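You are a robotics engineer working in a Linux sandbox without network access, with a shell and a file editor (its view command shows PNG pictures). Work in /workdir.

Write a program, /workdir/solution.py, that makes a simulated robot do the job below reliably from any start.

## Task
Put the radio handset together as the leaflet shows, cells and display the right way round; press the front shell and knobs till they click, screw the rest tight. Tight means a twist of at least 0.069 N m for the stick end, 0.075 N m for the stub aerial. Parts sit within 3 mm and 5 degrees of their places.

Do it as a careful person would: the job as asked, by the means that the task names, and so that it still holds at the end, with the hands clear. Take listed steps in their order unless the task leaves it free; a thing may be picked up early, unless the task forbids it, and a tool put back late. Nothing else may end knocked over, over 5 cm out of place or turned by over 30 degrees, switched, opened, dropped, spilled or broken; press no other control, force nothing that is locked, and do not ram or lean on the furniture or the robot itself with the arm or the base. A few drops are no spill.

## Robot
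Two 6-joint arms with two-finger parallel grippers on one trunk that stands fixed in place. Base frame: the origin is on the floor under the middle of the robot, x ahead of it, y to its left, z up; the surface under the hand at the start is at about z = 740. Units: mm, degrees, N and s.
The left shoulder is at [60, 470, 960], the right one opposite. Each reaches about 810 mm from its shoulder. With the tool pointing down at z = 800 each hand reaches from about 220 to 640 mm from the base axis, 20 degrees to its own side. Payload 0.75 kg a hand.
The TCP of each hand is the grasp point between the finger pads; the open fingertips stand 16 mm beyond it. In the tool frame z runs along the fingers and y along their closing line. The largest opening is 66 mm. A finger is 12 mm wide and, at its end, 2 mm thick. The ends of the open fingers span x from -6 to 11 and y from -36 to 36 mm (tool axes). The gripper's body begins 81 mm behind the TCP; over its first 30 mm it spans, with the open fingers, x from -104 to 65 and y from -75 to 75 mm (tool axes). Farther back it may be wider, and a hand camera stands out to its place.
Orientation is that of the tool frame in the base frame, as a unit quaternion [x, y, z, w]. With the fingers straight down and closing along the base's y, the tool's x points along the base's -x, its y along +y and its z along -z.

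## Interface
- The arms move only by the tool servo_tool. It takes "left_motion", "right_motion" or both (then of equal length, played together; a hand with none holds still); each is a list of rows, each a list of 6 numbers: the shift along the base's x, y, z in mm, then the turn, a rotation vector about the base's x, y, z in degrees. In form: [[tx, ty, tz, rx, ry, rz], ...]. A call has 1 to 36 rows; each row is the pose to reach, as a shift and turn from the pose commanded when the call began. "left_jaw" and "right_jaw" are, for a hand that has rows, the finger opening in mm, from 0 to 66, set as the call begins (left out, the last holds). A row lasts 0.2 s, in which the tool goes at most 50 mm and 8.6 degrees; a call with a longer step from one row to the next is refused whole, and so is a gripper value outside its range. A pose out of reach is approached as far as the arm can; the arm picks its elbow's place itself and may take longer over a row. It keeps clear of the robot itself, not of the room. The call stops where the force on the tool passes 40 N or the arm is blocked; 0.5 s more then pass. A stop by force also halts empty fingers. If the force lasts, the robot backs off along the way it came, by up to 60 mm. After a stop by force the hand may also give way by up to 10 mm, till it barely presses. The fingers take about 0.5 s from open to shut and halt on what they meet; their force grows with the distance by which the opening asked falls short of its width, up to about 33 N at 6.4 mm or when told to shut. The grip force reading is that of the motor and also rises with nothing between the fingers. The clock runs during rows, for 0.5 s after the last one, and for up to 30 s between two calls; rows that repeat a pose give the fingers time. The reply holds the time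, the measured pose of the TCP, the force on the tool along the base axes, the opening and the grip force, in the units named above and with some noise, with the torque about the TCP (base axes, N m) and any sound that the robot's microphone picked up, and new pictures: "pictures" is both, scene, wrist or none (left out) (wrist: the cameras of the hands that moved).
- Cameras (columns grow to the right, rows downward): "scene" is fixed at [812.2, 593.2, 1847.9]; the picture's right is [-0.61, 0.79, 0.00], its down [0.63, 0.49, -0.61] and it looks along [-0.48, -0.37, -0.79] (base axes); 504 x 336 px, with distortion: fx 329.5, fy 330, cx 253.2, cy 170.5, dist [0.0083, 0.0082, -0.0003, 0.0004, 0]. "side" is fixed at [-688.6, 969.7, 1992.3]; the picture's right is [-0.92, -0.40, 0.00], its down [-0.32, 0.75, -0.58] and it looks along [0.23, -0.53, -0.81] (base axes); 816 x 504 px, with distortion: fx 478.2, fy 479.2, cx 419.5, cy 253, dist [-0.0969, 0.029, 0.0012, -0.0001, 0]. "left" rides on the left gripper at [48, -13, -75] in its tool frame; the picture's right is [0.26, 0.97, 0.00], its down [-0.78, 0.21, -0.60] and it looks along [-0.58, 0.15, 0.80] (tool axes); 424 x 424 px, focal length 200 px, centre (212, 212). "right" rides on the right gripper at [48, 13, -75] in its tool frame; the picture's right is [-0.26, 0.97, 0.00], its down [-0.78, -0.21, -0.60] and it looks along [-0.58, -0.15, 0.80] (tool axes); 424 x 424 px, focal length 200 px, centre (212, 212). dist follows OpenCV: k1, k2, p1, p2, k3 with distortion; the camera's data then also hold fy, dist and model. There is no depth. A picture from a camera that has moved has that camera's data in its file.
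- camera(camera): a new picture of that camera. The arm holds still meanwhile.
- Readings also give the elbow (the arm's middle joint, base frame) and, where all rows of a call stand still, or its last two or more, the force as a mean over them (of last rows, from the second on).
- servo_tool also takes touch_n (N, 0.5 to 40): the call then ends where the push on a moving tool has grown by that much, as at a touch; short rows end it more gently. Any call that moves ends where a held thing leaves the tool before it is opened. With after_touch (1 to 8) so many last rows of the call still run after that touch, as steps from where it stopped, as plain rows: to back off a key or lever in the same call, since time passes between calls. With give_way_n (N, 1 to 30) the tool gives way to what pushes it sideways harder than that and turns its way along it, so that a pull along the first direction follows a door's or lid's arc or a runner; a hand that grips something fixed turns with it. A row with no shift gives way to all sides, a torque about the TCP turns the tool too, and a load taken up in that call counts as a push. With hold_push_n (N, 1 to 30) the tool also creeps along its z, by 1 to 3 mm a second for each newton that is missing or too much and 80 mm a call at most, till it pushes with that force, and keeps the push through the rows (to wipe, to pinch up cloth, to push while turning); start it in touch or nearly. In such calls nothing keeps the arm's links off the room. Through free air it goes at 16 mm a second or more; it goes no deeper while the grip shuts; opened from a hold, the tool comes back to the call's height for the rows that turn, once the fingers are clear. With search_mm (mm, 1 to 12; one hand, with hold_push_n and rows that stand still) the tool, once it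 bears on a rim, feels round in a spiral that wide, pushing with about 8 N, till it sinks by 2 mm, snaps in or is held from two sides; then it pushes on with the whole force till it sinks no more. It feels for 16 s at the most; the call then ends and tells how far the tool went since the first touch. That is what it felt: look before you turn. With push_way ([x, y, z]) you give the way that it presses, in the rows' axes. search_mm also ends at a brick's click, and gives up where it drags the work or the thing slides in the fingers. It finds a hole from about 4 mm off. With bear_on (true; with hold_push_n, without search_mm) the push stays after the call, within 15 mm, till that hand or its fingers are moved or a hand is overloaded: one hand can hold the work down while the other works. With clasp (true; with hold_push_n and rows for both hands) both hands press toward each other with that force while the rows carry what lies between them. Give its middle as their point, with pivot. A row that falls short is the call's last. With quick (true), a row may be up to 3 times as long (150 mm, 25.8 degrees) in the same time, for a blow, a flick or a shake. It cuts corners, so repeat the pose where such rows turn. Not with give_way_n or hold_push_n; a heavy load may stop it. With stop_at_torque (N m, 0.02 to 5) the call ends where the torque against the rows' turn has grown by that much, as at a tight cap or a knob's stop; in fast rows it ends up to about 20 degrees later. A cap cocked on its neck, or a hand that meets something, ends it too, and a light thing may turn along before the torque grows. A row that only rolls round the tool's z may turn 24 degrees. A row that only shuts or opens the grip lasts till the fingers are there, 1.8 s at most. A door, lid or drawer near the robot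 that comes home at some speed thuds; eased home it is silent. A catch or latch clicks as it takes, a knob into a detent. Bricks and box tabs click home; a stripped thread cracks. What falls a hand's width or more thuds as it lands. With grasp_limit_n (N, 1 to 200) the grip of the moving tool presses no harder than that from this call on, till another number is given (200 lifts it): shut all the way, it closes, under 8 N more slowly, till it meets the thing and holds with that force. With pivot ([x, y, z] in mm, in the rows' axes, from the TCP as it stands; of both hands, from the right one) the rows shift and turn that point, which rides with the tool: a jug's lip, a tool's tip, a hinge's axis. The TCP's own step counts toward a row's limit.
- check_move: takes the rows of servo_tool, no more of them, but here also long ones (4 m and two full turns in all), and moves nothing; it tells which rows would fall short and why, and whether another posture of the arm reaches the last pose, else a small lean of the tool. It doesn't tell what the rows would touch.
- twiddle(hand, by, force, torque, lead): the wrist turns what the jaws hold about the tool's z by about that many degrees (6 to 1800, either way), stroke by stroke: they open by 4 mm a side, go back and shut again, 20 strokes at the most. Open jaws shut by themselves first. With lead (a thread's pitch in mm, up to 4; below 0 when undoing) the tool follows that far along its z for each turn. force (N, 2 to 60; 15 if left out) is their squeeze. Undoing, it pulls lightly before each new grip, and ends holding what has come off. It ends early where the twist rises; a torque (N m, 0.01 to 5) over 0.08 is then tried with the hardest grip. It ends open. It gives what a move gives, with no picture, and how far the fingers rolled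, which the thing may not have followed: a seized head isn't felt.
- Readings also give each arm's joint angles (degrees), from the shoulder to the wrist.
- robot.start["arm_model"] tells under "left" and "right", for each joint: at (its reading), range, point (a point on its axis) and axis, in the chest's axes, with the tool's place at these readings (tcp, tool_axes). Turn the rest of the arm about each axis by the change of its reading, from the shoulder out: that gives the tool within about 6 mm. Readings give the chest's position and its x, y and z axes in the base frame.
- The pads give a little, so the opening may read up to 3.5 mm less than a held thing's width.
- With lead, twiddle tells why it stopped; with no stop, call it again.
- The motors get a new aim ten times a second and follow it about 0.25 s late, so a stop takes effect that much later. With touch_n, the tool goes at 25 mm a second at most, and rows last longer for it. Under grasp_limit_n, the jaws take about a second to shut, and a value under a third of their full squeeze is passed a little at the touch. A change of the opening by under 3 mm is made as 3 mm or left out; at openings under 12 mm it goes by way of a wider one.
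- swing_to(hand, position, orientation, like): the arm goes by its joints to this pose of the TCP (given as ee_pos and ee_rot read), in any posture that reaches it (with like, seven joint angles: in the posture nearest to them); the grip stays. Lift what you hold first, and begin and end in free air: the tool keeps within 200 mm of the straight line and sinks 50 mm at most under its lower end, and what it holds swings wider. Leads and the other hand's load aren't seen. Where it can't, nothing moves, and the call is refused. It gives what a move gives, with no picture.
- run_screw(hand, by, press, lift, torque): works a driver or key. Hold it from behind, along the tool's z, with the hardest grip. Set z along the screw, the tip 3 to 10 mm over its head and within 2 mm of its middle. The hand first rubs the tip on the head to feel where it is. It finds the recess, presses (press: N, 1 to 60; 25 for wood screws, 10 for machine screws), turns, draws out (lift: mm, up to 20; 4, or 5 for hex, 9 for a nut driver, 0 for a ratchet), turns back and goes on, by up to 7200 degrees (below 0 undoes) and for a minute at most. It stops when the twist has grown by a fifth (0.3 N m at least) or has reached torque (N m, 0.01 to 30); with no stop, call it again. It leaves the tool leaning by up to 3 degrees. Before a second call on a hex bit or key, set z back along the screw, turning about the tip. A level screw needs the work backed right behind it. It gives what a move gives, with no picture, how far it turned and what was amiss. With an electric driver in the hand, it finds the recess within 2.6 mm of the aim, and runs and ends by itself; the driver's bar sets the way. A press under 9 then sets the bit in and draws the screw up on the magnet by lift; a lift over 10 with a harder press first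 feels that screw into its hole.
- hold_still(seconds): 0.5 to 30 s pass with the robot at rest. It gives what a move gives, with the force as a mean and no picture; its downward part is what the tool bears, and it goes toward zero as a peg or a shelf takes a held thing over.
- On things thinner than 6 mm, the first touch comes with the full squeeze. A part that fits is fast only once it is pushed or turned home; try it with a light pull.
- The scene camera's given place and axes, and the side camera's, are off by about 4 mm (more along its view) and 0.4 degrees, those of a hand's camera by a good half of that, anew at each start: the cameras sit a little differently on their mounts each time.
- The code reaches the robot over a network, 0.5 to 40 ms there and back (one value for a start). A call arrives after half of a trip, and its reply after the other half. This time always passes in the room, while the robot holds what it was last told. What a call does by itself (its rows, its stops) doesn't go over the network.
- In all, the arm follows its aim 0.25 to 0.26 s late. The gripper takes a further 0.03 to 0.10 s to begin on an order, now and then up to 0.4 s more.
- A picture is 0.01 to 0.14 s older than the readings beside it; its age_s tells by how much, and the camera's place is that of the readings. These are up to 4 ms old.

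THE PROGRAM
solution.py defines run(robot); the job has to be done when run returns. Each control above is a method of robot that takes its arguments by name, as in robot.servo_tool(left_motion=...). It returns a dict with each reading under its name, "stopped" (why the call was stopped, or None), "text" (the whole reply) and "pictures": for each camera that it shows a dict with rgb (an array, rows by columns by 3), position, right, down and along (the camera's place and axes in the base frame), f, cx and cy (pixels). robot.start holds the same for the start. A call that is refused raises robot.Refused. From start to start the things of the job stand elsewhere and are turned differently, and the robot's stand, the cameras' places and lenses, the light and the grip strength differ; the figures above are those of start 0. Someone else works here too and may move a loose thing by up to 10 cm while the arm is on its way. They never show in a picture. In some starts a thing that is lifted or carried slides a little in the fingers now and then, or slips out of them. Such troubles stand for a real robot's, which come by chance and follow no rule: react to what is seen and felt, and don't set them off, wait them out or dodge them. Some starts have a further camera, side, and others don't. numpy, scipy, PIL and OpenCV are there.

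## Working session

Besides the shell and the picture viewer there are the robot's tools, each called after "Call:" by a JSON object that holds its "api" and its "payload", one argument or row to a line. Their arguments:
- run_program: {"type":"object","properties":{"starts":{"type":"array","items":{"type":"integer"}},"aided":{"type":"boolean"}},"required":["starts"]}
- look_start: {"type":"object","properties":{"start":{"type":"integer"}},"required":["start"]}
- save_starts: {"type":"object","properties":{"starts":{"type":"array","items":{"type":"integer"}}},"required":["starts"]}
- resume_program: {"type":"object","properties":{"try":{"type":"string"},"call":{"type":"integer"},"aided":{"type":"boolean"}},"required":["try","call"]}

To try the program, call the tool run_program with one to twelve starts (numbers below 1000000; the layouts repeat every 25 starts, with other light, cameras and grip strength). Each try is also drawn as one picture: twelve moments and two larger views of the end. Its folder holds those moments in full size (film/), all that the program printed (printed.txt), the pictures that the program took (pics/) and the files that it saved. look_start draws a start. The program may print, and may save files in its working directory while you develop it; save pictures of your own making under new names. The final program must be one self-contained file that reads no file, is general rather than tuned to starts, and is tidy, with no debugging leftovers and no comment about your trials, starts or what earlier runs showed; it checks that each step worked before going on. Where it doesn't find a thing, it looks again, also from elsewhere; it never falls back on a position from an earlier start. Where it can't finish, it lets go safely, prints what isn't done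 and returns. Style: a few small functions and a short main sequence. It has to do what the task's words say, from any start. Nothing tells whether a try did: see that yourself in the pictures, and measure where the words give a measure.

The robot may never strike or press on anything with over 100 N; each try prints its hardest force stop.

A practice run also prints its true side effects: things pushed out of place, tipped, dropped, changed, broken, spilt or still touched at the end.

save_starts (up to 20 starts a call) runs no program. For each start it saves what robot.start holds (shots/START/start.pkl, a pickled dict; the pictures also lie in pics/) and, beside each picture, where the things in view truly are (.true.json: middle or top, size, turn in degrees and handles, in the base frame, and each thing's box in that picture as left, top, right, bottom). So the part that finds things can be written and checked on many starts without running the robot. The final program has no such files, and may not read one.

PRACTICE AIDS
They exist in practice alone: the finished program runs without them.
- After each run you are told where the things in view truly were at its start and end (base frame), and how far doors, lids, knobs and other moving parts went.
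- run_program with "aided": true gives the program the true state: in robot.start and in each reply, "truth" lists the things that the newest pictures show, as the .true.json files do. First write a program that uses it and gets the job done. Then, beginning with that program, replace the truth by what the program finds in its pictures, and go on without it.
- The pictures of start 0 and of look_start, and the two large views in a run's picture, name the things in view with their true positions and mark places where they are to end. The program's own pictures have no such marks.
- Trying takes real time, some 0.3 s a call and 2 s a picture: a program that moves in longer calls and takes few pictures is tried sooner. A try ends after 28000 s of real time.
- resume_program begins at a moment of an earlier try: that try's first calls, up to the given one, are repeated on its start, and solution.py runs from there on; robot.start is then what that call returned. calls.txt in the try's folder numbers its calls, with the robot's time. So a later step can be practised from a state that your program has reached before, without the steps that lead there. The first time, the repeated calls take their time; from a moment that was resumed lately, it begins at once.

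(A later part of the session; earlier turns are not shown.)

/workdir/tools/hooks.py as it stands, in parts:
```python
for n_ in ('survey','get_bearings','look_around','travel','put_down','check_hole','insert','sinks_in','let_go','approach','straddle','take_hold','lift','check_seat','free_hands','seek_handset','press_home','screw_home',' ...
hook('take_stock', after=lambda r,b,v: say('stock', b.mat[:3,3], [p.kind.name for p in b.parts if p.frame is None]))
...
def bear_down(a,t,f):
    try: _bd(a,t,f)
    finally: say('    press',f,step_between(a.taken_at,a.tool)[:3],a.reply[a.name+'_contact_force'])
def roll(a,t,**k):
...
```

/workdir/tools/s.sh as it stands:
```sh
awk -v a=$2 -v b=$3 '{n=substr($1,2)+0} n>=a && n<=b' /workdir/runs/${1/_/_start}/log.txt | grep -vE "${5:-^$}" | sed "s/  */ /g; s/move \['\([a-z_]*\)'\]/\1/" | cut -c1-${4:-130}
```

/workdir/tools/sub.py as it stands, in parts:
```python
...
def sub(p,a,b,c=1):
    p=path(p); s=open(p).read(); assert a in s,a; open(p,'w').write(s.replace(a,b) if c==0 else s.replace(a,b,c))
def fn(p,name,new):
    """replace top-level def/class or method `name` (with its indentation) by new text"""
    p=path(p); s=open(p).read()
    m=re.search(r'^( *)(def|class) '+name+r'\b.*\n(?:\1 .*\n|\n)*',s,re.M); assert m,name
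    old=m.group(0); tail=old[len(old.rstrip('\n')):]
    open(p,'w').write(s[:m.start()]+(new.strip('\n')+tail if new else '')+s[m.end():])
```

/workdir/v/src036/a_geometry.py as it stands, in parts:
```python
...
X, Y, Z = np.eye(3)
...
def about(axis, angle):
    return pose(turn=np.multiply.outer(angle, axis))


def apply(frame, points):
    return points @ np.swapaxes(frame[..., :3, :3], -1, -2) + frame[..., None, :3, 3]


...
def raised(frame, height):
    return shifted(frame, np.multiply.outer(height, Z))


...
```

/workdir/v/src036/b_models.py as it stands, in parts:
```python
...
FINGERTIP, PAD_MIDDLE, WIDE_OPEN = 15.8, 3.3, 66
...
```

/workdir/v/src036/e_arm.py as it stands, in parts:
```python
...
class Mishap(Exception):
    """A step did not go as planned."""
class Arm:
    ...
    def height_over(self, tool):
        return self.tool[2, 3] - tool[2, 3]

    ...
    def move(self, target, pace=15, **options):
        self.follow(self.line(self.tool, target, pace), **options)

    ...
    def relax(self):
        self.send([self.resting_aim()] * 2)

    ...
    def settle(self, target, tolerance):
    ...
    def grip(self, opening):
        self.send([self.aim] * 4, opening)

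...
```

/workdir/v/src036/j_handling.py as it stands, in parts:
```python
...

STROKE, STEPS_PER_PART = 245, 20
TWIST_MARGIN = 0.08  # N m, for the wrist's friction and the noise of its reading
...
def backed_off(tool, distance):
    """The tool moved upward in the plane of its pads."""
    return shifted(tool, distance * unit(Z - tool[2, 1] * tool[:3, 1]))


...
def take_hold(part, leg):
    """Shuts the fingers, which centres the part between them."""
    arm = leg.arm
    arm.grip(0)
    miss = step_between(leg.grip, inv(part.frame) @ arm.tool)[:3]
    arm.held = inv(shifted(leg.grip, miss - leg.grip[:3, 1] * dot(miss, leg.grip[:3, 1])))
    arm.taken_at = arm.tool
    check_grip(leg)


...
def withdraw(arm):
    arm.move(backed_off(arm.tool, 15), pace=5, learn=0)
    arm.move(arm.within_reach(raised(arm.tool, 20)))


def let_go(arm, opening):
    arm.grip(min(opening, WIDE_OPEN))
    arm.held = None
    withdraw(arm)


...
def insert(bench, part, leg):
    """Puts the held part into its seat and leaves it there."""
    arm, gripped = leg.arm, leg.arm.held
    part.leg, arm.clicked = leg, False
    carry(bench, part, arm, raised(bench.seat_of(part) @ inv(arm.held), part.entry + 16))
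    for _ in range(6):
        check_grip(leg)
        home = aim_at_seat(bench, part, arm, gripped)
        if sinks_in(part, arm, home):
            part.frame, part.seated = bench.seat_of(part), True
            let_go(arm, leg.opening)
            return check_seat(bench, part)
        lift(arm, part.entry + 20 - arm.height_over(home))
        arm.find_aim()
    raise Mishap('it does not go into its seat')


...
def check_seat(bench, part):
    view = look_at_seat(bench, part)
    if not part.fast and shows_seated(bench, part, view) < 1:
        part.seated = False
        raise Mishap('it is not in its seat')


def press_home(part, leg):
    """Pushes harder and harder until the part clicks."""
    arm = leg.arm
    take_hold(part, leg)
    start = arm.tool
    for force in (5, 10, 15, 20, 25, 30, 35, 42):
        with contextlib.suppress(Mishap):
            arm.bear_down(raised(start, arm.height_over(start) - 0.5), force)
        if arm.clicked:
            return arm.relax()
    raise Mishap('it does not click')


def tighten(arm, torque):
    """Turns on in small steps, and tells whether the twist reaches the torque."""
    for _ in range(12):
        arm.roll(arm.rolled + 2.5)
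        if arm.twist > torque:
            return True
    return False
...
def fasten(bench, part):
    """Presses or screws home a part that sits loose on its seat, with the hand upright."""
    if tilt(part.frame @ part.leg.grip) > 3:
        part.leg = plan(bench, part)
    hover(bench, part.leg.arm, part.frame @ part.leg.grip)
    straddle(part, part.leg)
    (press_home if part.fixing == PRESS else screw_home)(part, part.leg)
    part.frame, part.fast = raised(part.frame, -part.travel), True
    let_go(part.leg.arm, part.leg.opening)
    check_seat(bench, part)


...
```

```bash
cd /workdir && for r in 036_428 036_440 035_418 035_419 035_416; do echo == $r; tools/s.sh $r 48 100 150 "straddle|lift'|handset moved" | awk '/== part [1-9]/{exit} 1' | grep -vE "move|SEEK" | cut -c1-150 | head -12; done; cat tools/cl.py
```

```text
== 036_428
[48] stock [460.6 -20.5 754. ] []
[48] == part 0 back shell real 182s cpu 33s
[48] plan left cost 2.4 final True w 3.0 open 13.0 tilt 5/5 from [460.6 -20.5 754. ] tilt 0 to [410.6 489.5 740. ] tilt 0
[55] == part 0 back shell real 235s cpu 38s
[58] let_go [ 0.4 -0.2 2.1 -0.2 -0.2 0.1] F [1.3, -1.8, -1.7] w 16.4
[59] let_go [ 0.3 -0.6 0.8 -0. -0. 0. ] F [-0.3, 1.7, -2.5] w 16.4
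[62] == part 0 back shell real 248s cpu 38s
[62] plan left cost 2.8 final True w 3.0 open 13.0 tilt 0/0 from [460.3 -20.6 753.8] tilt 0 to [410.6 489.5 740. ] tilt 0
[73] STOP stopped in row 6 (left hand): the held thing left the tool; the commanded pose is now the measured one
[73] == part 0 back shell real 278s cpu 42s
[76] let_go [-1.4 2. -3.3 0.3 0.3 0. ] F [-1.0, 1.3, -2.9] w 8.0
[77] let_go [-1.7 2.1 -2.1 0.3 0.2 0. ] F [-0.1, 1.3, -2.3] w 8.0
== 036_440
[48] stock [516.4 -72.2 754. ] []
[48] == part 0 back shell real 202s cpu 38s
[48] plan left cost 3.8 final True w 3.0 open 13.0 tilt 10/10 from [516.4 -72.2 754. ] tilt 0 to [476.4 427.8 740. ] tilt 0
[63] STOP stopped in row 13 (left hand): the held thing left the tool; the commanded pose is now the measured one
[63] == part 0 back shell real 253s cpu 41s
[66] let_go [ 0.2 0.3 -3.6 0.1 0.1 -0.1] F [-0.2, 0.3, -2.0] w 8.0
[67] let_go [ 1.2 -1.5 1.7 -0.3 -0.3 -0.2] F [-1.6, 1.4, -3.4] w 8.0
[70] MISHAP recover/seek_handset/track_handset the handset is not where it was
[80] == part 0 back shell real 300s cpu 61s
[80] plan left cost 2.7 final True w 3.0 open 13.0 tilt 9/15 from [519.4 -10.1 767.5] tilt 7 to [476.4 427.8 740. ] tilt 0
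[100] put_down [-4.3 -0.6 0.8 0.3 0.6 0.3] F [-4.6, 1.2, 7.2] w 2.4
== 035_418
[48] stock [513. 34.5 754. ] []
== 035_419
[48] stock [ 562.2 -120. 754. ] []
[48] == part 0 back shell real 172s cpu 23s
[48] plan left cost 13.5 final True w 3.0 open 13.0 tilt 45/45 from [ 562.2 -120. 754. ] tilt 0 to [512.2 360. 740. ] tilt 0
[65] STOP stopped in row 11 (left hand): the held thing left the tool; the commanded pose is now the measured one
[65] == part 0 back shell real 230s cpu 26s
[68] let_go [-0.9 0.1 0.4 0.1 0.3 -0.3] F [-1.7, 1.3, -2.0] w 8.1
[69] let_go [-1. 0.8 -2.2 0.2 0.2 -0. ] F [-0.9, 1.2, -3.1] w 8.1
[72] MISHAP recover/seek_handset/track_handset the handset is not where it was
[82] == part 0 back shell real 269s cpu 41s
[82] plan left cost 4.8 final True w 3.0 open 13.0 tilt 11/20 from [519.1 -34.2 768.9] tilt 9 to [472.2 370. 740. ] tilt 0
[96] put_down [ 2. 0.3 0.8 0.1 -0.5 0.3] F [1.2, 0.9, 4.4] w 2.3
[98] let_go [ 1. -0. 1.3 0.2 -0.3 0.1] F [1.9, 0.5, -2.3] w 13.3
== 035_416
[48] stock [ 515.9 -120.3 754. ] []
[48] == part 0 back shell real 85s cpu 17s
[48] plan left cost 6.6 final True w 3.0 open 13.0 tilt 25/25 from [ 515.9 -120.3 754. ] tilt 0 to [475.9 369.7 740. ] tilt 0
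[58] == part 0 back shell real 140s cpu 21s
[61] let_go [-0.6 -0.1 1.2 0. 0.2 -0.3] F [-0.6, -0.9, -2.9] w 16.4
[62] let_go [ 0.2 -0.8 4.2 -0.2 -0.1 -0.2] F [5.7, -6.0, -1.9] w 16.4
[65] == part 0 back shell real 154s cpu 22s
[65] plan left cost 7.1 final True w 3.0 open 13.0 tilt 25/25 from [ 515.7 -119.9 753.7] tilt 1 to [475.9 369.7 740. ] tilt 0
[78] put_down [-0.2 0.8 1. 0. -0.1 0.3] F [-2.8, 2.1, 4.6] w 2.4
[80] let_go [ 1.2 -1.2 2.5 -0.3 -0.3 -0.1] F [2.5, -0.9, -2.8] w 13.2
[81] let_go [ 1.3 -0.9 2.7 -0.4 -0.5 -0.2] F [-0.3, 0.1, -2.4] w 13.2
"""cl.py RUN a b : calls with joints"""
from rp import *
R=Rp(sys.argv[1]); np.set_printoptions(precision=1)
for n,name,tag,k,r in R.calls:
    if int(sys.argv[2])<=n<=int(sys.argv[3]) and name!='camera':
        h='left' if 'left_motion' in k or k.get('hand')=='left' else 'right'; m=np.array(k.get(h+'_motion',[[0]*6]))
        print(n,tag.split('/')[-1],h[0],len(m),m[-1],'J',np.delete(r[h+'_joint angles'],2),np.array(r[h+'_ee_pos']),(r['stopped'] or '')[:40],[l for l in r['text'].split('\n') if 'short' in l or 'note' in l][:1] or '')
```

```bash
cd /workdir/tools && python - <<'E'
from sub import *
sub('j','STROKE, STEPS_PER_PART = 245, 20','STROKE, STEPS_PER_PART = 245, 30')
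fn('j','straddle','''
def depth_of(part, tool):
    """How far the fingertips reach down past the part's top."""
    return apply(part.frame, part.kind.shape.corners)[:, 2].max() - apply(tool, FINGERTIP * Z[None])[0, 2]


def straddle(part, leg):
    """Brings the open fingers down on either side of the part."""
    arm, tool = leg.arm, part.frame @ leg.grip
    above = backed_off(tool, np.clip(depth_of(part, tool), 5, 15) + 5)
    arm.grip(leg.opening)
    arm.move(above)
    arm.settle(above, 1.8)
    arm.move(tool, pace=5)
    arm.settle(tool, 1.5)
''')
fn('j','press_home','''
def press_home(part, leg):
    """Pushes on the part's top with shut fingers, harder and harder, until it clicks."""
    arm, tool = leg.arm, part.frame @ leg.grip
    tool = raised(tool, depth_of(part, tool))
    arm.grip(0)
    arm.move(raised(tool, 6))
    arm.settle(raised(tool, 6), 1.2)
    arm.move(raised(tool, -1.5), pace=2, learn=0)
    for force in (5, 10, 15, 20, 25, 30, 35, 42):
        with contextlib.suppress(Mishap):
            arm.bear_down(raised(tool, arm.height_over(tool) - 0.5), force)
        if arm.clicked:
            break
    arm.relax()
    withdraw(arm)
    if not arm.clicked:
        raise Mishap('it does not click')
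''')
sub('j','''    arm = leg.arm
    start = arm.tool @ about(Z, -arm.rolled - STROKE / 2)
''','''    arm = leg.arm
    straddle(part, leg)
    start = arm.tool @ about(Z, -arm.rolled - STROKE / 2)
''')
sub('j','''                return arm.relax()
    raise Mishap('it does not get tight')''','''                arm.relax()
                return let_go(arm, leg.opening)
    raise Mishap('it does not get tight')''')
sub('j','''    straddle(part, part.leg)
    (press_home''','''    (press_home''')
sub('j','''    let_go(part.leg.arm, part.leg.opening)
    check_seat(bench, part)
''','''    check_seat(bench, part)
''')
sub('j','''"""Presses or screws home a part that sits loose on its seat, with the hand upright."""''','''"""Presses or screws home a part that sits loose on its seat, with the hand upright."""''')
E
sed -i 's/step_between(a.taken_at,a.tool)\[:3\]/step_between(t,a.tool)[:3],a.tool[:3,3]/' hooks.py
cd ..; python tools/lint.py; python tools/build.py; cat src/a_geometry.py | sed -n 1,202p
```

```text
1851 lines; long: [248, 610, 612, 1171, 1198, 1226, 1234]
"""Assembles the radio handset with two soft arms and their hand cameras.

Lengths are in mm, angles in degrees, and a pose is a 4 x 4 matrix in the base frame.
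"""
import collections
import contextlib
import itertools

import cv2
import numpy as np
from scipy.spatial import ConvexHull
from scipy.spatial.transform import Rotation

TABLE_TOP, MAT_TOP = 740.0, 754.0
X, Y, Z = np.eye(3)


# ---------------------------------------------------------------- geometry

def pose(position=(0, 0, 0), turn=(0, 0, 0)):
    """A pose from a position and a rotation vector; either may be a stack."""
    position, turn = np.broadcast_arrays(np.asarray(position, float), np.asarray(turn, float))
    out = np.zeros(turn.shape[:-1] + (4, 4))
    rotations = Rotation.from_rotvec(np.radians(turn.reshape(-1, 3))).as_matrix()
    out[..., :3, :3] = rotations.reshape(turn.shape[:-1] + (3, 3))
    out[..., :3, 3], out[..., 3, 3] = position, 1
    return out


def about(axis, angle):
    return pose(turn=np.multiply.outer(angle, axis))


def apply(frame, points):
    return points @ np.swapaxes(frame[..., :3, :3], -1, -2) + frame[..., None, :3, 3]


def nudged(frame, step):
    """The frame shifted along the base axes and turned about its own origin."""
    step = np.asarray(step, float)
    out = pose(turn=step[..., 3:]) @ frame
    out[..., :3, 3] = frame[..., :3, 3] + step[..., :3]
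    return out


def nudged_about(point, frame, step):
    return pose(point + step[..., :3], step[..., 3:]) @ pose(-point) @ frame


def shifted(frame, shift):
    return pose(shift) @ frame


def raised(frame, height):
    return shifted(frame, np.multiply.outer(height, Z))


def step_between(start, end):
    """The inverse of nudged."""
    turn = end[..., :3, :3] @ np.swapaxes(start[..., :3, :3], -1, -2)
    vector = np.degrees(Rotation.from_matrix(turn.reshape(-1, 3, 3)).as_rotvec())
    return np.concatenate([end[..., :3, 3] - start[..., :3, 3], vector.reshape(turn.shape[:-1])], -1)


def norm(vectors):
    return np.linalg.norm(vectors, axis=-1)


def unit(vectors):
    return vectors / (norm(vectors)[..., None] + 1e-12)


def dot(a, b):
    return np.einsum('...i,...i->...', a, b)


def lattice(*axes):
    """All combinations of the values along the axes, as rows."""
    return np.stack(np.meshgrid(*axes, indexing='ij'), -1).reshape(-1, len(axes)).astype(float)


def grown(heights, radius):
    return cv2.dilate(heights, cv2.getStructuringElement(cv2.MORPH_ELLIPSE, (int(2 * radius) | 1,) * 2))


inv = np.linalg.inv


def box(colour, size, heights, at=(0, 0)):
    corners = itertools.product((-size[0] / 2, size[0] / 2), (-size[1] / 2, size[1] / 2), heights)
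    return colour, np.array(list(corners)) + (*at, 0)


def rod(colour, width, heights, at=(0, 0), sides=16):
    """An upright cylinder, or a cone where width is given for each height."""
    angles = np.arange(sides) * 2 * np.pi / sides
    radii = np.broadcast_to(width, len(heights)) / (1 + np.cos(np.pi / sides))
    return colour, np.array([(at[0] + r * np.cos(a), at[1] + r * np.sin(a), z)
                             for r, z in zip(radii, heights) for a in angles])


def spread_over(hull, spacing):
    """Evenly spread points on a hull's faces, with their normals."""
    a, b, c = np.swapaxes(hull.points[hull.simplices], 0, 1)
    count = int(hull.area / spacing ** 2) + 1
    faces = np.searchsorted(np.cumsum(norm(np.cross(b - a, c - a))), (np.arange(count) + 0.5) / count * 2 * hull.area)
    u, v = np.sort(np.outer((0.7549, 0.5698), np.arange(count) + 1) % 1, axis=0)[..., None]
    return zip(a[faces] * u + b[faces] * (v - u) + c[faces] * (1 - v), hull.equations[faces, :3])


class Shape:
    """Convex solids, each with a colour, with points along their edges and patches on their faces."""

    def __init__(self, solids, spacing=2.0):
        self.solids, self.spacing = solids, spacing
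        self.corners = np.vstack([corners for _, corners in solids])
        self.radius = norm(self.corners).max()
        planes, samples, patches = [], [], []
        for colour, corners in solids:
            hull = ConvexHull(corners)
            planes.append(np.unique(hull.equations.round(4), axis=0))
            patches += [(*patch, colour) for patch in spread_over(hull, 2 * spacing)]
            for face, neighbours in enumerate(hull.neighbors):
                for k, other in enumerate(neighbours):
                    normals = hull.equations[[face, other], :3]
                    if other > face and dot(*normals) < 0.9999:
                        a, b = corners[np.delete(hull.simplices[face], k)]
                        count = max(1, round(norm(b - a) / spacing))
                        samples += [(a + (b - a) * (i + 0.5) / count, (b - a) / count, normals,
                                     corners.mean(0), colour) for i in range(count)]
        self.points, self.tangents, self.normals, self.middles, self.colours = map(np.array, zip(*samples))
        self.sharp = dot(self.normals[:, 0], self.normals[:, 1]) < 0.8
        self.first_plane = np.cumsum([0] + [len(p) for p in planes[:-1]])
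        self.planes = np.vstack(planes).T.astype(np.float32)
        points, normals, colours = map(np.array, zip(*patches))
        bare = self.distance(points + 0.1 * normals) > 0
        self.patches = points[bare], normals[bare], colours[bare]

    def heights(self, points):
        return points.astype(np.float32) @ self.planes[:3] + self.planes[3]

    def distance(self, points):
        """How far each point lies outside the shape; never more than the true distance."""
        return np.maximum.reduceat(self.heights(points), self.first_plane, -1).min(-1)

    def hides(self, eye, points, margin=-0.25):
        """Whether the shape, grown by the margin, stands between the eye and each point."""
        start, end = self.heights(eye) - margin, self.heights(points) - margin
        with np.errstate(all='ignore'):
            crossing = start / (start - end)
        enters = np.maximum.reduceat(np.where(start > 0, np.where(end > 0, 2, crossing), 0), self.first_plane, -1)
        leaves = np.minimum.reduceat(np.where(end > 0, crossing, 1), self.first_plane, -1)
        return (enters < leaves).any(-1)


# ---------------------------------------------------------------- kinematics

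UPPER_ARM, UPPER_ARM_BEND, FOREARM, HAND = 305.84, 11.23, 300.05, 199.8


def shoulder(side):
    """side is 1 for the right arm and -1 for the left."""
    return np.array([60.0, -470.0 * side, 960.0])


def forward(side, joints):
    waist, lift, elbow, twist, wrist, roll = np.moveaxis(joints, -1, 0)
    links = [(Z * side, waist, 0), (Y, lift + UPPER_ARM_BEND, UPPER_ARM), (Y, elbow - UPPER_ARM_BEND, FOREARM),
             (Z * side, twist, 0), (Y, wrist, HAND), (Z * side, roll, 0)]
    frame = pose(shoulder(side))
    for axis, angle, length in links:
        frame = frame @ about(axis, angle)
        frame[..., :3, 3] += frame[..., :3, 2] * length
    return frame


def inverse(side, tool):
    """Joint angles for a tool pose; out of reach, the elbow comes out straight."""
    reach = tool[..., :3, 3] - tool[..., :3, 2] * HAND - shoulder(side)
    span = norm(reach)

    def corner(near, far):
        return np.degrees(np.arccos(np.clip((near ** 2 + span ** 2 - far ** 2) / (2 * near * span), -1, 1)))

    waist = np.degrees(np.arctan2(reach[..., 1], reach[..., 0]))
    slope = np.degrees(np.arccos(reach[..., 2] / span))
    lift, forearm = slope - corner(UPPER_ARM, FOREARM) - UPPER_ARM_BEND, slope + corner(FOREARM, UPPER_ARM)
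    rest = about(Y, -forearm) @ about(Z, -waist) @ tool
    twist, roll = np.arctan2(rest[..., 1, 2], rest[..., 0, 2]), np.arctan2(rest[..., 2, 1], -rest[..., 2, 0])
    wrist = np.degrees(np.arccos(np.clip(rest[..., 2, 2], -1, 1)))
    return np.stack([side * waist, lift, forearm - lift, side * np.degrees(twist), wrist, side * np.degrees(roll)], -1)


def jacobian(side, joints):
    return step_between(forward(side, joints), forward(side, joints + np.eye(6) * 0.01)).T / 0.01


def camera_mount(side):
    mount = pose((47.7, 12.65 * side, -75))
    return mount @ about(Z, -90 + 14.85 * side) @ about(X, 36.67) @ about(Z, 180)
```

Call:
{"api": "run_program", "payload": {
  "starts": [452,457,458,461,463,464,467,468,470,471,472,474],
  "aided": true
}}

```text
start 452: the program ran to its end; ended at 1700 s after 883 calls; force stops 0; side effects: none; picture: runs/037_start452/film.png
truly, at the start (base frame, mm): handset cell middle [383.0, 492.0, 749.0], turned -31.0 degrees; handset cell middle [316.0, 293.0, 763.0], turned -126.0 degrees; radio module middle [316.0, -56.0, 763.0], turned -101.0 degrees; display unit middle [534.0, -277.0, 754.0], turned 161.0 degrees; toggle switch middle [334.0, 142.0, 778.0], turned 81.0 degrees; toggle switch middle [282.0, 6.0, 764.0], turned 135.0 degrees; toggle switch middle [419.0, -75.0, 778.0], turned -21.0 degrees; toggle switch middle [496.0, -149.0, 778.0], turned 177.0 degrees; potentiometer middle [427.0, 208.0, 774.0], turned 94.0 degrees; stick gimbal middle [551.0, -130.0, 779.0], turned 52.0 degrees; potentiometer middle [391.0, -294.0, 760.0], turned 147.0 degrees; stick gimbal middle [603.0, 54.0, 779.0], turned 85.0 degrees; trim knob middle [382.0, -207.0, 761.0], turned -115.0 degrees;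 stick end middle [293.0, 51.0, 749.0], turned 166.0 degrees; trim knob middle [382.0, -267.0, 748.0], turned -13.0 degrees; stick end middle [369.0, 346.0, 761.0], turned 20.0 degrees
truly, at the end (base frame, mm): handset cell middle [454.0, 652.0, 753.0], turned 178.0 degrees; handset cell middle [360.0, 655.0, 753.0], turned 178.0 degrees; radio module middle [405.0, 587.0, 753.0], turned -2.0 degrees; display unit middle [406.0, 623.0, 757.0], turned 178.0 degrees; toggle switch middle [478.0, 553.0, 768.0], turned -2.0 degrees; toggle switch middle [454.0, 553.0, 768.0], turned 88.0 degrees; toggle switch middle [354.0, 556.0, 768.0], turned -2.0 degrees; toggle switch middle [330.0, 557.0, 768.0], turned 178.0 degrees; potentiometer middle [426.0, 554.0, 764.0], turned 178.0 degrees; stick gimbal middle [458.0, 599.0, 769.0], turned 88.0 degrees; potentiometer middle [382.0, 555.0, 764.0], turned -92.0 degrees; stick gimbal middle [353.0, 602.0, 769.0], turned 178.0 degrees; trim knob middle [426.0, 554.0, 783.0], turned 19.0 degrees; stick end middle [353.0, 602.0, 795.0], turned 65.0 degrees; trim knob middle [382.0, 555.0, 783.0], turned -90.0 degrees; stick end middle [458.0, 599.0, 795.0], turned 135.0 degrees
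The handset is put together.
calls 883 real 2198s cpu 69s

start 457: the program ran to its end; ended at 1698 s after 911 calls; force stops 0; side effects: none; picture: runs/037_start457/film.png
truly, at the start (base frame, mm): handset cell middle [363.0, 200.0, 763.0], turned -179.0 degrees; handset cell middle [336.0, 116.0, 763.0], turned 114.0 degrees; radio module middle [524.0, -253.0, 763.0], turned 16.0 degrees; display unit middle [325.0, -109.0, 767.0], turned -63.0 degrees; toggle switch middle [294.0, -234.0, 764.0], turned -133.0 degrees; toggle switch middle [391.0, 100.0, 778.0], turned 65.0 degrees; toggle switch middle [437.0, -378.0, 764.0], turned 133.0 degrees; toggle switch middle [504.0, -343.0, 778.0], turned -104.0 degrees; potentiometer middle [412.0, 133.0, 774.0], turned 86.0 degrees; stick gimbal middle [593.0, -277.0, 779.0], turned 28.0 degrees; potentiometer middle [542.0, -342.0, 774.0], turned -122.0 degrees; stick gimbal middle [608.0, -49.0, 779.0], turned 33.0 degrees; trim knob middle [360.0, -200.0, 761.0], turned 180.0 degrees; stick end middle [293.0, -171.0, 749.0], turned -150.0 degrees; trim knob middle [345.0, -311.0, 761.0], turned -31.0 degrees; stick end middle [326.0, -277.0, 761.0], turned 144.0 degrees
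truly, at the end (base frame, mm): handset cell middle [362.0, 509.0, 753.0], turned 179.0 degrees; handset cell middle [456.0, 508.0, 753.0], turned 179.0 degrees; radio module middle [408.0, 442.0, 753.0], turned 179.0 degrees; display unit middle [408.0, 478.0, 757.0], turned 179.0 degrees; toggle switch middle [481.0, 409.0, 768.0], turned 89.0 degrees; toggle switch middle [458.0, 409.0, 768.0], turned 89.0 degrees; toggle switch middle [358.0, 410.0, 768.0], turned -1.0 degrees; toggle switch middle [334.0, 410.0, 768.0], turned -1.0 degrees; stick gimbal middle [460.0, 455.0, 769.0], turned 0.0 degrees; potentiometer middle [386.0, 410.0, 764.0], turned 90.0 degrees; stick gimbal middle [356.0, 456.0, 769.0], turned -90.0 degrees; trim knob middle [430.0, 410.0, 783.0], turned -57.0 degrees; stick end middle [356.0, 456.0, 795.0], turned 43.0 degrees; trim knob middle [386.0, 410.0, 783.0], turned 165.0 degrees; stick end middle [460.0, 455.0, 795.0], turned 142.0 degrees; handset front shell middle [408.0, 464.0, 771.0], turned 179.0 degrees
The handset is put together.
calls 911 real 2228s cpu 67s

start 458: the program ran to its end; ended at 1619 s after 846 calls; force stops 0; side effects: none; picture: runs/037_start458/film.png
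truly, at the start (base frame, mm): handset cell middle [339.0, 192.0, 763.0], turned -12.0 degrees; handset cell middle [315.0, 28.0, 763.0], turned -166.0 degrees; radio module middle [529.0, -349.0, 763.0], turned 90.0 degrees; display unit middle [285.0, -54.0, 760.0], turned -21.0 degrees; toggle switch middle [591.0, -435.0, 778.0], turned -174.0 degrees; toggle switch middle [356.0, -193.0, 778.0], turned -107.0 degrees; toggle switch middle [287.0, -258.0, 764.0], turned -76.0 degrees; toggle switch middle [396.0, -397.0, 778.0], turned -27.0 degrees; potentiometer middle [422.0, -494.0, 760.0], turned 94.0 degrees; stick gimbal middle [626.0, -204.0, 775.0], turned 130.0 degrees; potentiometer middle [530.0, -481.0, 760.0], turned -72.0 degrees; stick gimbal middle [631.0, 35.0, 773.0], turned 13.0 degrees; trim knob middle [369.0, -354.0, 761.0], turned 55.0 degrees; stick end middle [362.0, -56.0, 761.0], turned -171.0 degrees; trim knob middle [361.0, -444.0, 761.0], turned 75.0 degrees; stick end middle [400.0, 23.0, 761.0], turned -137.0 degrees
truly, at the end (base frame, mm): handset cell middle [461.0, 413.0, 753.0], turned -178.0 degrees; handset cell middle [366.0, 410.0, 753.0], turned -178.0 degrees; radio module middle [416.0, 345.0, 753.0], turned 2.0 degrees; display unit middle [415.0, 381.0, 757.0], turned -178.0 degrees; toggle switch middle [491.0, 315.0, 768.0], turned 2.0 degrees; toggle switch middle [467.0, 314.0, 768.0], turned -178.0 degrees; toggle switch middle [367.0, 311.0, 768.0], turned 92.0 degrees; toggle switch middle [343.0, 310.0, 768.0], turned -88.0 degrees; potentiometer middle [439.0, 314.0, 764.0], turned 2.0 degrees; stick gimbal middle [431.0, -80.0, 779.0], turned 150.0 degrees; potentiometer middle [395.0, 312.0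, 764.0], turned -178.0 degrees; stick gimbal middle [510.0, 258.0, 765.0], turned -75.0 degrees; trim knob middle [369.0, -354.0, 761.0], turned 55.0 degrees; trim knob middle [361.0, -444.0, 761.0], turned 75.0 degrees; handset front shell middle [505.0, 102.0, 773.0], turned -90.0 degrees; stub aerial middle [495.0, -410.0, 794.0], turned -90.0 degrees
Stopped: gave up on the red gimbal. Not done: red gimbal, blue gimbal, front shell, knob, knob, stick end, stick end, aerial
calls 846 real 2014s cpu 78s

start 461: the program ran to its end; ended at 1900 s after 960 calls; force stops 0; side effects: none; picture: runs/037_start461/film.png
truly, at the start (base frame, mm): handset cell middle [459.0, 284.0, 756.0], turned 117.0 degrees; handset cell middle [390.0, 131.0, 763.0], turned 113.0 degrees; radio module middle [458.0, -358.0, 763.0], turned -28.0 degrees; display unit middle [547.0, -445.0, 753.0], turned 75.0 degrees; toggle switch middle [346.0, -383.0, 764.0], turned -138.0 degrees; toggle switch middle [364.0, -148.0, 778.0], turned -167.0 degrees; toggle switch middle [425.0, -421.0, 764.0], turned -42.0 degrees; toggle switch middle [409.0, -184.0, 778.0], turned 149.0 degrees; potentiometer middle [465.0, -293.0, 774.0], turned -139.0 degrees; stick gimbal middle [679.0, -176.0, 774.0], turned 130.0 degrees; potentiometer middle [688.0, -393.0, 760.0], turned -61.0 degrees; stick gimbal middle [694.0, -340.0, 765.0], turned -12.0 degrees; trim knob middle [420.0, -276.0, 761.0], turned -10.0 degrees; stick end middle [370.0, 239.0, 761.0], turned -38.0 degrees; trim knob middle [410.0, -356.0, 761.0], turned -90.0 degrees; stick end middle [332.0, -38.0, 747.0], turned 171.0 degrees
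truly, at the end (base frame, mm): handset cell middle [431.0, 371.0, 753.0], turned 14.0 degrees; handset cell middle [522.0, 394.0, 753.0], turned 14.0 degrees; radio module middle [461.0, 448.0, 753.0], turned -166.0 degrees; display unit middle [469.0, 413.0, 757.0], turned 14.0 degrees; toggle switch middle [381.0, 461.0, 768.0], turned -76.0 degrees; toggle switch middle [405.0, 467.0, 768.0], turned -166.0 degrees; toggle switch middle [502.0, 490.0, 768.0], turned -166.0 degrees; toggle switch middle [525.0, 496.0, 768.0], turned 104.0 degrees; potentiometer middle [431.0, 473.0, 764.0], turned 14.0 degrees; stick gimbal middle [414.0, 422.0, 769.0], turned 14.0 degrees; potentiometer middle [475.0, 484.0, 764.0], turned -76.0 degrees; stick gimbal middle [515.0, 446.0, 769.0], turned -166.0 degrees; trim knob middle [475.0, 484.0, 783.0], turned -65.0 degrees; stick end middle [414.0, 422.0, 796.0], turned -26.0 degrees; trim knob middle [431.0, 473.0, 783.0], turned 54.0 degrees; stick end middle [515.0, 446.0, 796.0], turned -172.0 degrees
The handset is put together.
calls 960 real 2379s cpu 70s

start 463: the program ran to its end; ended at 1891 s after 1031 calls; force stops 0; side effects: none; picture: runs/037_start463/film.png
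truly, at the start (base frame, mm): handset cell middle [393.0, 309.0, 763.0], turned 9.0 degrees; handset cell middle [369.0, 167.0, 763.0], turned 47.0 degrees; radio module middle [634.0, -309.0, 757.0], turned 104.0 degrees; display unit middle [393.0, 76.0, 767.0], turned -4.0 degrees; toggle switch middle [383.0, -292.0, 778.0], turned 3.0 degrees; toggle switch middle [519.0, -192.0, 778.0], turned -155.0 degrees; toggle switch middle [345.0, 34.0, 747.0], turned -129.0 degrees; toggle switch middle [346.0, -205.0, 764.0], turned 120.0 degrees; potentiometer middle [490.0, 182.0, 774.0], turned 170.0 degrees; stick gimbal middle [630.0, -201.0, 779.0], turned -79.0 degrees; potentiometer middle [459.0, -188.0, 774.0], turned -160.0 degrees; stick gimbal middle [625.0, -107.0, 779.0], turned 129.0 degrees; trim knob middle [410.0, -209.0, 761.0], turned -90.0 degrees; stick end middle [402.0, -53.0, 761.0], turned 151.0 degrees; trim knob middle [410.0, -256.0, 761.0], turned -90.0 degrees; stick end middle [541.0, -117.0, 761.0], turned -149.0 degrees
truly, at the end (base frame, mm): handset cell middle [436.0, 443.0, 753.0], turned 23.0 degrees; handset cell middle [523.0, 480.0, 753.0], turned 23.0 degrees; radio module middle [454.0, 524.0, 753.0], turned 23.0 degrees; display unit middle [467.0, 490.0, 757.0], turned 23.0 degrees; toggle switch middle [373.0, 524.0, 768.0], turned 23.0 degrees; toggle switch middle [395.0, 534.0, 768.0], turned 23.0 degrees; toggle switch middle [488.0, 572.0, 768.0], turned 23.0 degrees; toggle switch middle [510.0, 581.0, 768.0], turned -67.0 degrees; potentiometer middle [421.0, 545.0, 764.0], turned 113.0 degrees; stick gimbal middle [411.0, 491.0, 769.0], turned 113.0 degrees; potentiometer middle [461.0, 561.0, 764.0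], turned -67.0 degrees; stick gimbal middle [507.0, 530.0, 769.0], turned -157.0 degrees; trim knob middle [421.0, 545.0, 783.0], turned 111.0 degrees; stick end middle [507.0, 530.0, 796.0], turned 155.0 degrees; trim knob middle [461.0, 561.0, 783.0], turned 69.0 degrees; stick end middle [411.0, 491.0, 795.0], turned 28.0 degrees
The handset is put together.
calls 1031 real 2411s cpu 77s

start 464: the program ran to its end; ended at 1816 s after 954 calls; force stops 0; side effects: none; picture: runs/037_start464/film.png
truly, at the start (base frame, mm): handset cell middle [428.0, 335.0, 749.0], turned 47.0 degrees; handset cell middle [365.0, 153.0, 763.0], turned 90.0 degrees; radio module middle [351.0, -104.0, 763.0], turned 154.0 degrees; display unit middle [299.0, -381.0, 753.0], turned -178.0 degrees; toggle switch middle [324.0, -235.0, 778.0], turned -80.0 degrees; toggle switch middle [324.0, -304.0, 778.0], turned 168.0 degrees; toggle switch middle [368.0, -212.0, 778.0], turned -41.0 degrees; toggle switch middle [409.0, -355.0, 764.0], turned 108.0 degrees; potentiometer middle [316.0, 4.0, 774.0], turned 25.0 degrees; stick gimbal middle [597.0, -182.0, 779.0], turned 18.0 degrees; potentiometer middle [289.0, -133.0, 760.0], turned -57.0 degrees; stick gimbal middle [645.0, -289.0, 772.0], turned -43.0 degrees; trim knob middle [356.0, -168.0, 761.0], turned -36.0 degrees; stick end middle [273.0, -198.0, 747.0], turned 119.0 degrees; trim knob middle [360.0, -306.0, 761.0], turned -90.0 degrees; stick end middle [288.0, -90.0, 747.0], turned -162.0 degrees
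truly, at the end (base frame, mm): handset cell middle [364.0, 538.0, 753.0], turned 178.0 degrees; radio module middle [408.0, 469.0, 753.0], turned 178.0 degrees; display unit middle [409.0, 506.0, 757.0], turned 178.0 degrees; toggle switch middle [481.0, 435.0, 768.0], turned 88.0 degrees; toggle switch middle [457.0, 436.0, 768.0], turned 178.0 degrees; toggle switch middle [357.0, 439.0, 768.0], turned 88.0 degrees; toggle switch middle [333.0, 440.0, 768.0], turned -92.0 degrees; potentiometer middle [429.0, 437.0, 764.0], turned 87.0 degrees; stick gimbal middle [461.0, 482.0, 769.0], turned -2.0 degrees; potentiometer middle [385.0, 438.0, 764.0], turned -3.0 degrees; stick gimbal middle [356.0, 485.0, 769.0], turned -92.0 degrees; trim knob middle [429.0, 437.0, 783.0], turned 74.0 degrees; stick end middle [461.0, 482.0, 795.0], turned -106.0 degrees; trim knob middle [385.0, 438.0, 783.0], turned -93.0 degrees; stick end middle [356.0, 485.0, 796.0], turned 24.0 degrees; handset front shell middle [409.0, 491.0, 771.0], turned 177.0 degrees
The handset is put together.
calls 954 real 2257s cpu 72s

start 467: the program ran to its end; ended at 1726 s after 913 calls; force stops 0; side effects: none; picture: runs/037_start467/film.png
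truly, at the start (base frame, mm): handset cell middle [391.0, 444.0, 749.0], turned 12.0 degrees; handset cell middle [365.0, 253.0, 763.0], turned 90.0 degrees; radio module middle [291.0, -73.0, 756.0], turned -51.0 degrees; display unit middle [477.0, -90.0, 767.0], turned 145.0 degrees; toggle switch middle [441.0, -270.0, 764.0], turned -160.0 degrees; toggle switch middle [518.0, -179.0, 778.0], turned -100.0 degrees; toggle switch middle [321.0, -32.0, 778.0], turned -13.0 degrees; toggle switch middle [355.0, 149.0, 778.0], turned -159.0 degrees; potentiometer middle [278.0, 118.0, 760.0], turned 167.0 degrees; stick gimbal middle [630.0, -159.0, 773.0], turned -7.0 degrees; potentiometer middle [292.0, -134.0, 760.0], turned -123.0 degrees; stick gimbal middle [626.0, 54.0, 774.0], turned -170.0 degrees; trim knob middle [359.0, -171.0, 761.0], turned -123.0 degrees; stick end middle [272.0, 347.0, 747.0], turned -154.0 degrees; trim knob middle [366.0, -296.0, 747.0], turned 61.0 degrees; stick end middle [298.0, 274.0, 747.0], turned 78.0 degrees
truly, at the end (base frame, mm): handset cell middle [359.0, 634.0, 753.0], turned -178.0 degrees; handset cell middle [453.0, 638.0, 753.0], turned -178.0 degrees; radio module middle [408.0, 569.0, 753.0], turned -178.0 degrees; display unit middle [407.0, 605.0, 757.0], turned -178.0 degrees; toggle switch middle [483.0, 540.0, 768.0], turned 2.0 degrees; toggle switch middle [460.0, 539.0, 768.0], turned -178.0 degrees; toggle switch middle [359.0, 536.0, 768.0], turned -88.0 degrees; toggle switch middle [335.0, 535.0, 768.0], turned 2.0 degrees; potentiometer middle [431.0, 538.0, 764.0], turned -178.0 degrees; stick gimbal middle [460.0, 585.0, 769.0], turned 2.0 degrees; potentiometer middle [387.0, 536.0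, 764.0], turned -178.0 degrees; stick gimbal middle [356.0, 581.0, 769.0], turned 92.0 degrees; trim knob middle [431.0, 538.0, 783.0], turned -148.0 degrees; stick end middle [460.0, 585.0, 796.0], turned -66.0 degrees; trim knob middle [387.0, 536.0, 783.0], turned -123.0 degrees; stick end middle [356.0, 581.0, 795.0], turned -59.0 degrees
The handset is put together.
calls 913 real 2275s cpu 71s

start 468: the program ran to its end; ended at 1829 s after 969 calls; force stops 0; side effects: none; picture: runs/037_start468/film.png
truly, at the start (base frame, mm): handset cell middle [378.0, 296.0, 763.0], turned 163.0 degrees; handset cell middle [379.0, 226.0, 763.0], turned -72.0 degrees; radio module middle [530.0, -307.0, 757.0], turned -82.0 degrees; display unit middle [438.0, -104.0, 767.0], turned -99.0 degrees; toggle switch middle [582.0, -144.0, 778.0], turned -39.0 degrees; toggle switch middle [325.0, -151.0, 764.0], turned -81.0 degrees; toggle switch middle [325.0, -59.0, 764.0], turned -46.0 degrees; toggle switch middle [479.0, -198.0, 778.0], turned -62.0 degrees; potentiometer middle [338.0, 14.0, 760.0], turned 92.0 degrees; stick gimbal middle [658.0, -188.0, 779.0], turned 135.0 degrees; potentiometer middle [553.0, -347.0, 760.0], turned -55.0 degrees; stick gimbal middle [656.0, -67.0, 779.0], turned -4.0 degrees; trim knob middle [402.0, -248.0, 761.0], turned 34.0 degrees; stick end middle [333.0, 158.0, 747.0], turned -140.0 degrees; trim knob middle [395.0, -333.0, 747.0], turned -108.0 degrees; stick end middle [325.0, 206.0, 747.0], turned -142.0 degrees
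truly, at the end (base frame, mm): handset cell middle [382.0, 570.0, 753.0], turned -91.0 degrees; handset cell middle [381.0, 476.0, 753.0], turned -91.0 degrees; radio module middle [448.0, 522.0, 753.0], turned -91.0 degrees; toggle switch middle [481.0, 596.0, 768.0], turned -91.0 degrees; toggle switch middle [481.0, 572.0, 768.0], turned -91.0 degrees; toggle switch middle [480.0, 472.0, 768.0], turned 179.0 degrees; toggle switch middle [479.0, 448.0, 768.0], turned 179.0 degrees; potentiometer middle [480.0, 499.0, 764.0], turned -1.0 degrees; stick gimbal middle [435.0, 574.0, 769.0], turned 179.0 degrees; potentiometer middle [481.0, 543.0, 764.0], turned 179.0 degrees; stick gimbal middle [434.0, 470.0, 769.0], turned 89.0 degrees; trim knob middle [481.0, 543.0, 783.0], turned -43.0 degrees; stick end middle [435.0, 574.0, 795.0], turned -138.0 degrees; trim knob middle [480.0, 499.0, 783.0], turned 100.0 degrees; handset front shell middle [426.0, 522.0, 771.0], turned -91.0 degrees; stub aerial middle [512.0, 521.0, 809.0], turned -20.0 degrees
The handset is put together.
calls 969 real 2315s cpu 74s

start 470: the program ran to its end; ended at 1805 s after 959 calls; force stops 0; side effects: none; picture: runs/037_start470/film.png
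truly, at the start (base frame, mm): handset cell middle [444.0, 372.0, 749.0], turned 170.0 degrees; handset cell middle [392.0, 237.0, 763.0], turned 65.0 degrees; radio module middle [650.0, -317.0, 749.0], turned -118.0 degrees; display unit middle [411.0, 68.0, 767.0], turned 89.0 degrees; toggle switch middle [339.0, -261.0, 764.0], turned 5.0 degrees; toggle switch middle [334.0, -60.0, 764.0], turned 134.0 degrees; toggle switch middle [325.0, -168.0, 764.0], turned -169.0 degrees; toggle switch middle [577.0, -339.0, 764.0], turned 75.0 degrees; potentiometer middle [376.0, -231.0, 774.0], turned 162.0 degrees; stick gimbal middle [643.0, -254.0, 779.0], turned -179.0 degrees; potentiometer middle [441.0, -140.0, 774.0], turned 116.0 degrees; stick gimbal middle [682.0, 66.0, 772.0], turned 6.0 degrees; trim knob middle [402.0, -156.0, 761.0], turned -141.0 degrees; stick end middle [408.0, -38.0, 761.0], turned -95.0 degrees; trim knob middle [404.0, -277.0, 761.0], turned 150.0 degrees; stick end middle [406.0, -118.0, 761.0], turned -125.0 degrees
truly, at the end (base frame, mm): handset cell middle [500.0, 472.0, 753.0], turned 87.0 degrees; handset cell middle [505.0, 567.0, 753.0], turned 88.0 degrees; radio module middle [436.0, 522.0, 753.0], turned -93.0 degrees; display unit middle [472.0, 521.0, 757.0], turned 87.0 degrees; toggle switch middle [401.0, 450.0, 768.0], turned -92.0 degrees; toggle switch middle [402.0, 474.0, 768.0], turned -3.0 degrees; toggle switch middle [406.0, 574.0, 768.0], turned 177.0 degrees; toggle switch middle [407.0, 598.0, 768.0], turned -3.0 degrees; potentiometer middle [405.0, 546.0, 764.0], turned 177.0 degrees; stick gimbal middle [447.0, 470.0, 769.0], turned -93.0 degrees; potentiometer middle [403.0, 502.0, 764.0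], turned 88.0 degrees; stick gimbal middle [452.0, 574.0, 769.0], turned -93.0 degrees; trim knob middle [403.0, 502.0, 783.0], turned -66.0 degrees; stick end middle [447.0, 470.0, 795.0], turned 13.0 degrees; trim knob middle [405.0, 546.0, 783.0], turned -26.0 degrees; stick end middle [452.0, 574.0, 796.0], turned -174.0 degrees
The handset is put together.
calls 959 real 2290s cpu 67s

start 471: the program ran to its end; ended at 1697 s after 886 calls; force stops 0; side effects: none; picture: runs/037_start471/film.png
truly, at the start (base frame, mm): handset cell middle [324.0, 331.0, 749.0], turned -23.0 degrees; handset cell middle [330.0, 130.0, 763.0], turned 119.0 degrees; radio module middle [325.0, -54.0, 763.0], turned 13.0 degrees; display unit middle [448.0, 100.0, 767.0], turned -1.0 degrees; toggle switch middle [380.0, -175.0, 778.0], turned 159.0 degrees; toggle switch middle [481.0, -223.0, 778.0], turned -76.0 degrees; toggle switch middle [335.0, -343.0, 778.0], turned -40.0 degrees; toggle switch middle [273.0, -241.0, 764.0], turned -99.0 degrees; potentiometer middle [456.0, -335.0, 774.0], turned -137.0 degrees; stick gimbal middle [625.0, -265.0, 775.0], turned 50.0 degrees; potentiometer middle [501.0, -264.0, 774.0], turned 93.0 degrees; stick gimbal middle [636.0, -32.0, 772.0], turned 8.0 degrees; trim knob middle [369.0, -269.0, 761.0], turned 38.0 degrees; stick end middle [321.0, -110.0, 761.0], turned -29.0 degrees; trim knob middle [374.0, -316.0, 761.0], turned -59.0 degrees; stick end middle [319.0, -167.0, 761.0], turned 24.0 degrees
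truly, at the end (base frame, mm): handset cell middle [443.0, 546.0, 753.0], turned 179.0 degrees; handset cell middle [349.0, 548.0, 753.0], turned 179.0 degrees; radio module middle [395.0, 480.0, 753.0], turned -1.0 degrees; display unit middle [395.0, 516.0, 757.0], turned 179.0 degrees; toggle switch middle [468.0, 446.0, 768.0], turned -91.0 degrees; toggle switch middle [444.0, 447.0, 768.0], turned 89.0 degrees; toggle switch middle [344.0, 449.0, 768.0], turned 179.0 degrees; toggle switch middle [320.0, 449.0, 768.0], turned 89.0 degrees; potentiometer middle [372.0, 448.0, 764.0], turned -1.0 degrees; stick gimbal middle [447.0, 493.0, 769.0], turned -1.0 degrees; potentiometer middle [416.0, 447.0, 764.0], turned -91.0 degrees; stick gimbal middle [343.0, 494.0, 769.0], turned -1.0 degrees; trim knob middle [372.0, 448.0, 783.0], turned 43.0 degrees; stick end middle [343.0, 494.0, 795.0], turned 49.0 degrees; trim knob middle [416.0, 447.0, 783.0], turned -102.0 degrees; stick end middle [447.0, 493.0, 795.0], turned -152.0 degrees
The handset is put together.
calls 886 real 2277s cpu 66s

start 472: the program ran to its end; ended at 1834 s after 980 calls; force stops 0; side effects: none; picture: runs/037_start472/film.png
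truly, at the start (base frame, mm): handset cell middle [364.0, 362.0, 749.0], turned 154.0 degrees; handset cell middle [325.0, 189.0, 763.0], turned -69.0 degrees; radio module middle [414.0, -166.0, 763.0], turned -139.0 degrees; display unit middle [341.0, -99.0, 767.0], turned -84.0 degrees; toggle switch middle [500.0, -187.0, 778.0], turned -166.0 degrees; toggle switch middle [328.0, -228.0, 778.0], turned -21.0 degrees; toggle switch middle [290.0, -171.0, 764.0], turned -157.0 degrees; toggle switch middle [467.0, -196.0, 778.0], turned 39.0 degrees; potentiometer middle [458.0, -343.0, 774.0], turned -161.0 degrees; stick gimbal middle [557.0, -215.0, 779.0], turned 45.0 degrees; potentiometer middle [347.0, 64.0, 774.0], turned 134.0 degrees; stick gimbal middle [606.0, 7.0, 779.0], turned -81.0 degrees; trim knob middle [360.0, -259.0, 761.0], turned -90.0 degrees; stick end middle [278.0, 28.0, 747.0], turned 1.0 degrees; trim knob middle [369.0, -368.0, 748.0], turned 28.0 degrees; stick end middle [351.0, -171.0, 761.0], turned 85.0 degrees
truly, at the end (base frame, mm): handset cell middle [390.0, 537.0, 753.0], turned 180.0 degrees; radio module middle [437.0, 470.0, 753.0], turned 180.0 degrees; display unit middle [437.0, 506.0, 757.0], turned 180.0 degrees; toggle switch middle [511.0, 438.0, 768.0], turned 180.0 degrees; toggle switch middle [487.0, 438.0, 768.0], turned 0.0 degrees; toggle switch middle [387.0, 438.0, 768.0], turned 90.0 degrees; toggle switch middle [363.0, 438.0, 768.0], turned -90.0 degrees; potentiometer middle [415.0, 438.0, 764.0], turned 90.0 degrees; stick gimbal middle [489.0, 484.0, 769.0], turned 90.0 degrees; potentiometer middle [459.0, 438.0, 764.0], turned -90.0 degrees; stick gimbal middle [385.0, 484.0, 769.0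], turned 0.0 degrees; trim knob middle [415.0, 438.0, 783.0], turned -158.0 degrees; stick end middle [385.0, 484.0, 796.0], turned 145.0 degrees; trim knob middle [459.0, 438.0, 783.0], turned 131.0 degrees; stick end middle [489.0, 484.0, 795.0], turned 114.0 degrees; handset front shell middle [437.0, 492.0, 771.0], turned 180.0 degrees
The handset is put together.
calls 980 real 2284s cpu 73s

start 474: the program ran to its end; ended at 2010 s after 1039 calls; force stops 0; side effects: none; picture: runs/037_start474/film.png
truly, at the start (base frame, mm): handset cell middle [506.0, 348.0, 763.0], turned -88.0 degrees; handset cell middle [417.0, 282.0, 763.0], turned -161.0 degrees; radio module middle [402.0, -59.0, 759.0], turned -60.0 degrees; display unit middle [571.0, -165.0, 767.0], turned -71.0 degrees; toggle switch middle [433.0, 122.0, 778.0], turned -144.0 degrees; toggle switch middle [675.0, -269.0, 764.0], turned -84.0 degrees; toggle switch middle [426.0, 28.0, 778.0], turned 62.0 degrees; toggle switch middle [621.0, -240.0, 778.0], turned 109.0 degrees; potentiometer middle [637.0, -277.0, 760.0], turned 26.0 degrees; stick gimbal middle [724.0, -209.0, 775.0], turned -136.0 degrees; potentiometer middle [429.0, -148.0, 774.0], turned 151.0 degrees; stick gimbal middle [671.0, -117.0, 779.0], turned 9.0 degrees; trim knob middle [460.0, -159.0, 761.0], turned -90.0 degrees; stick end middle [374.0, -115.0, 747.0], turned -117.0 degrees; trim knob middle [460.0, -273.0, 747.0], turned -21.0 degrees; stick end middle [399.0, -239.0, 749.0], turned -134.0 degrees
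truly, at the end (base frame, mm): handset cell middle [549.0, 507.0, 753.0], turned 93.0 degrees; handset cell middle [544.0, 601.0, 753.0], turned 93.0 degrees; radio module middle [480.0, 551.0, 753.0], turned -87.0 degrees; display unit middle [516.0, 553.0, 757.0], turned 93.0 degrees; toggle switch middle [452.0, 475.0, 768.0], turned 93.0 degrees; toggle switch middle [450.0, 499.0, 768.0], turned -87.0 degrees; toggle switch middle [445.0, 599.0, 768.0], turned 93.0 degrees; toggle switch middle [444.0, 623.0, 768.0], turned 3.0 degrees; potentiometer middle [447.0, 571.0, 764.0], turned 93.0 degrees; stick gimbal middle [496.0, 500.0, 769.0], turned -177.0 degrees; potentiometer middle [448.0, 527.0, 764.0], turned 93.0 degrees; stick gimbal middle [491.0, 603.0, 769.0], turned -177.0 degrees; trim knob middle [448.0, 527.0, 783.0], turned -85.0 degrees; stick end middle [496.0, 500.0, 796.0], turned 55.0 degrees; trim knob middle [447.0, 571.0, 783.0], turned 27.0 degrees; stick end middle [491.0, 603.0, 795.0], turned -24.0 degrees
The handset is put together.
calls 1039 real 2454s cpu 78s
```

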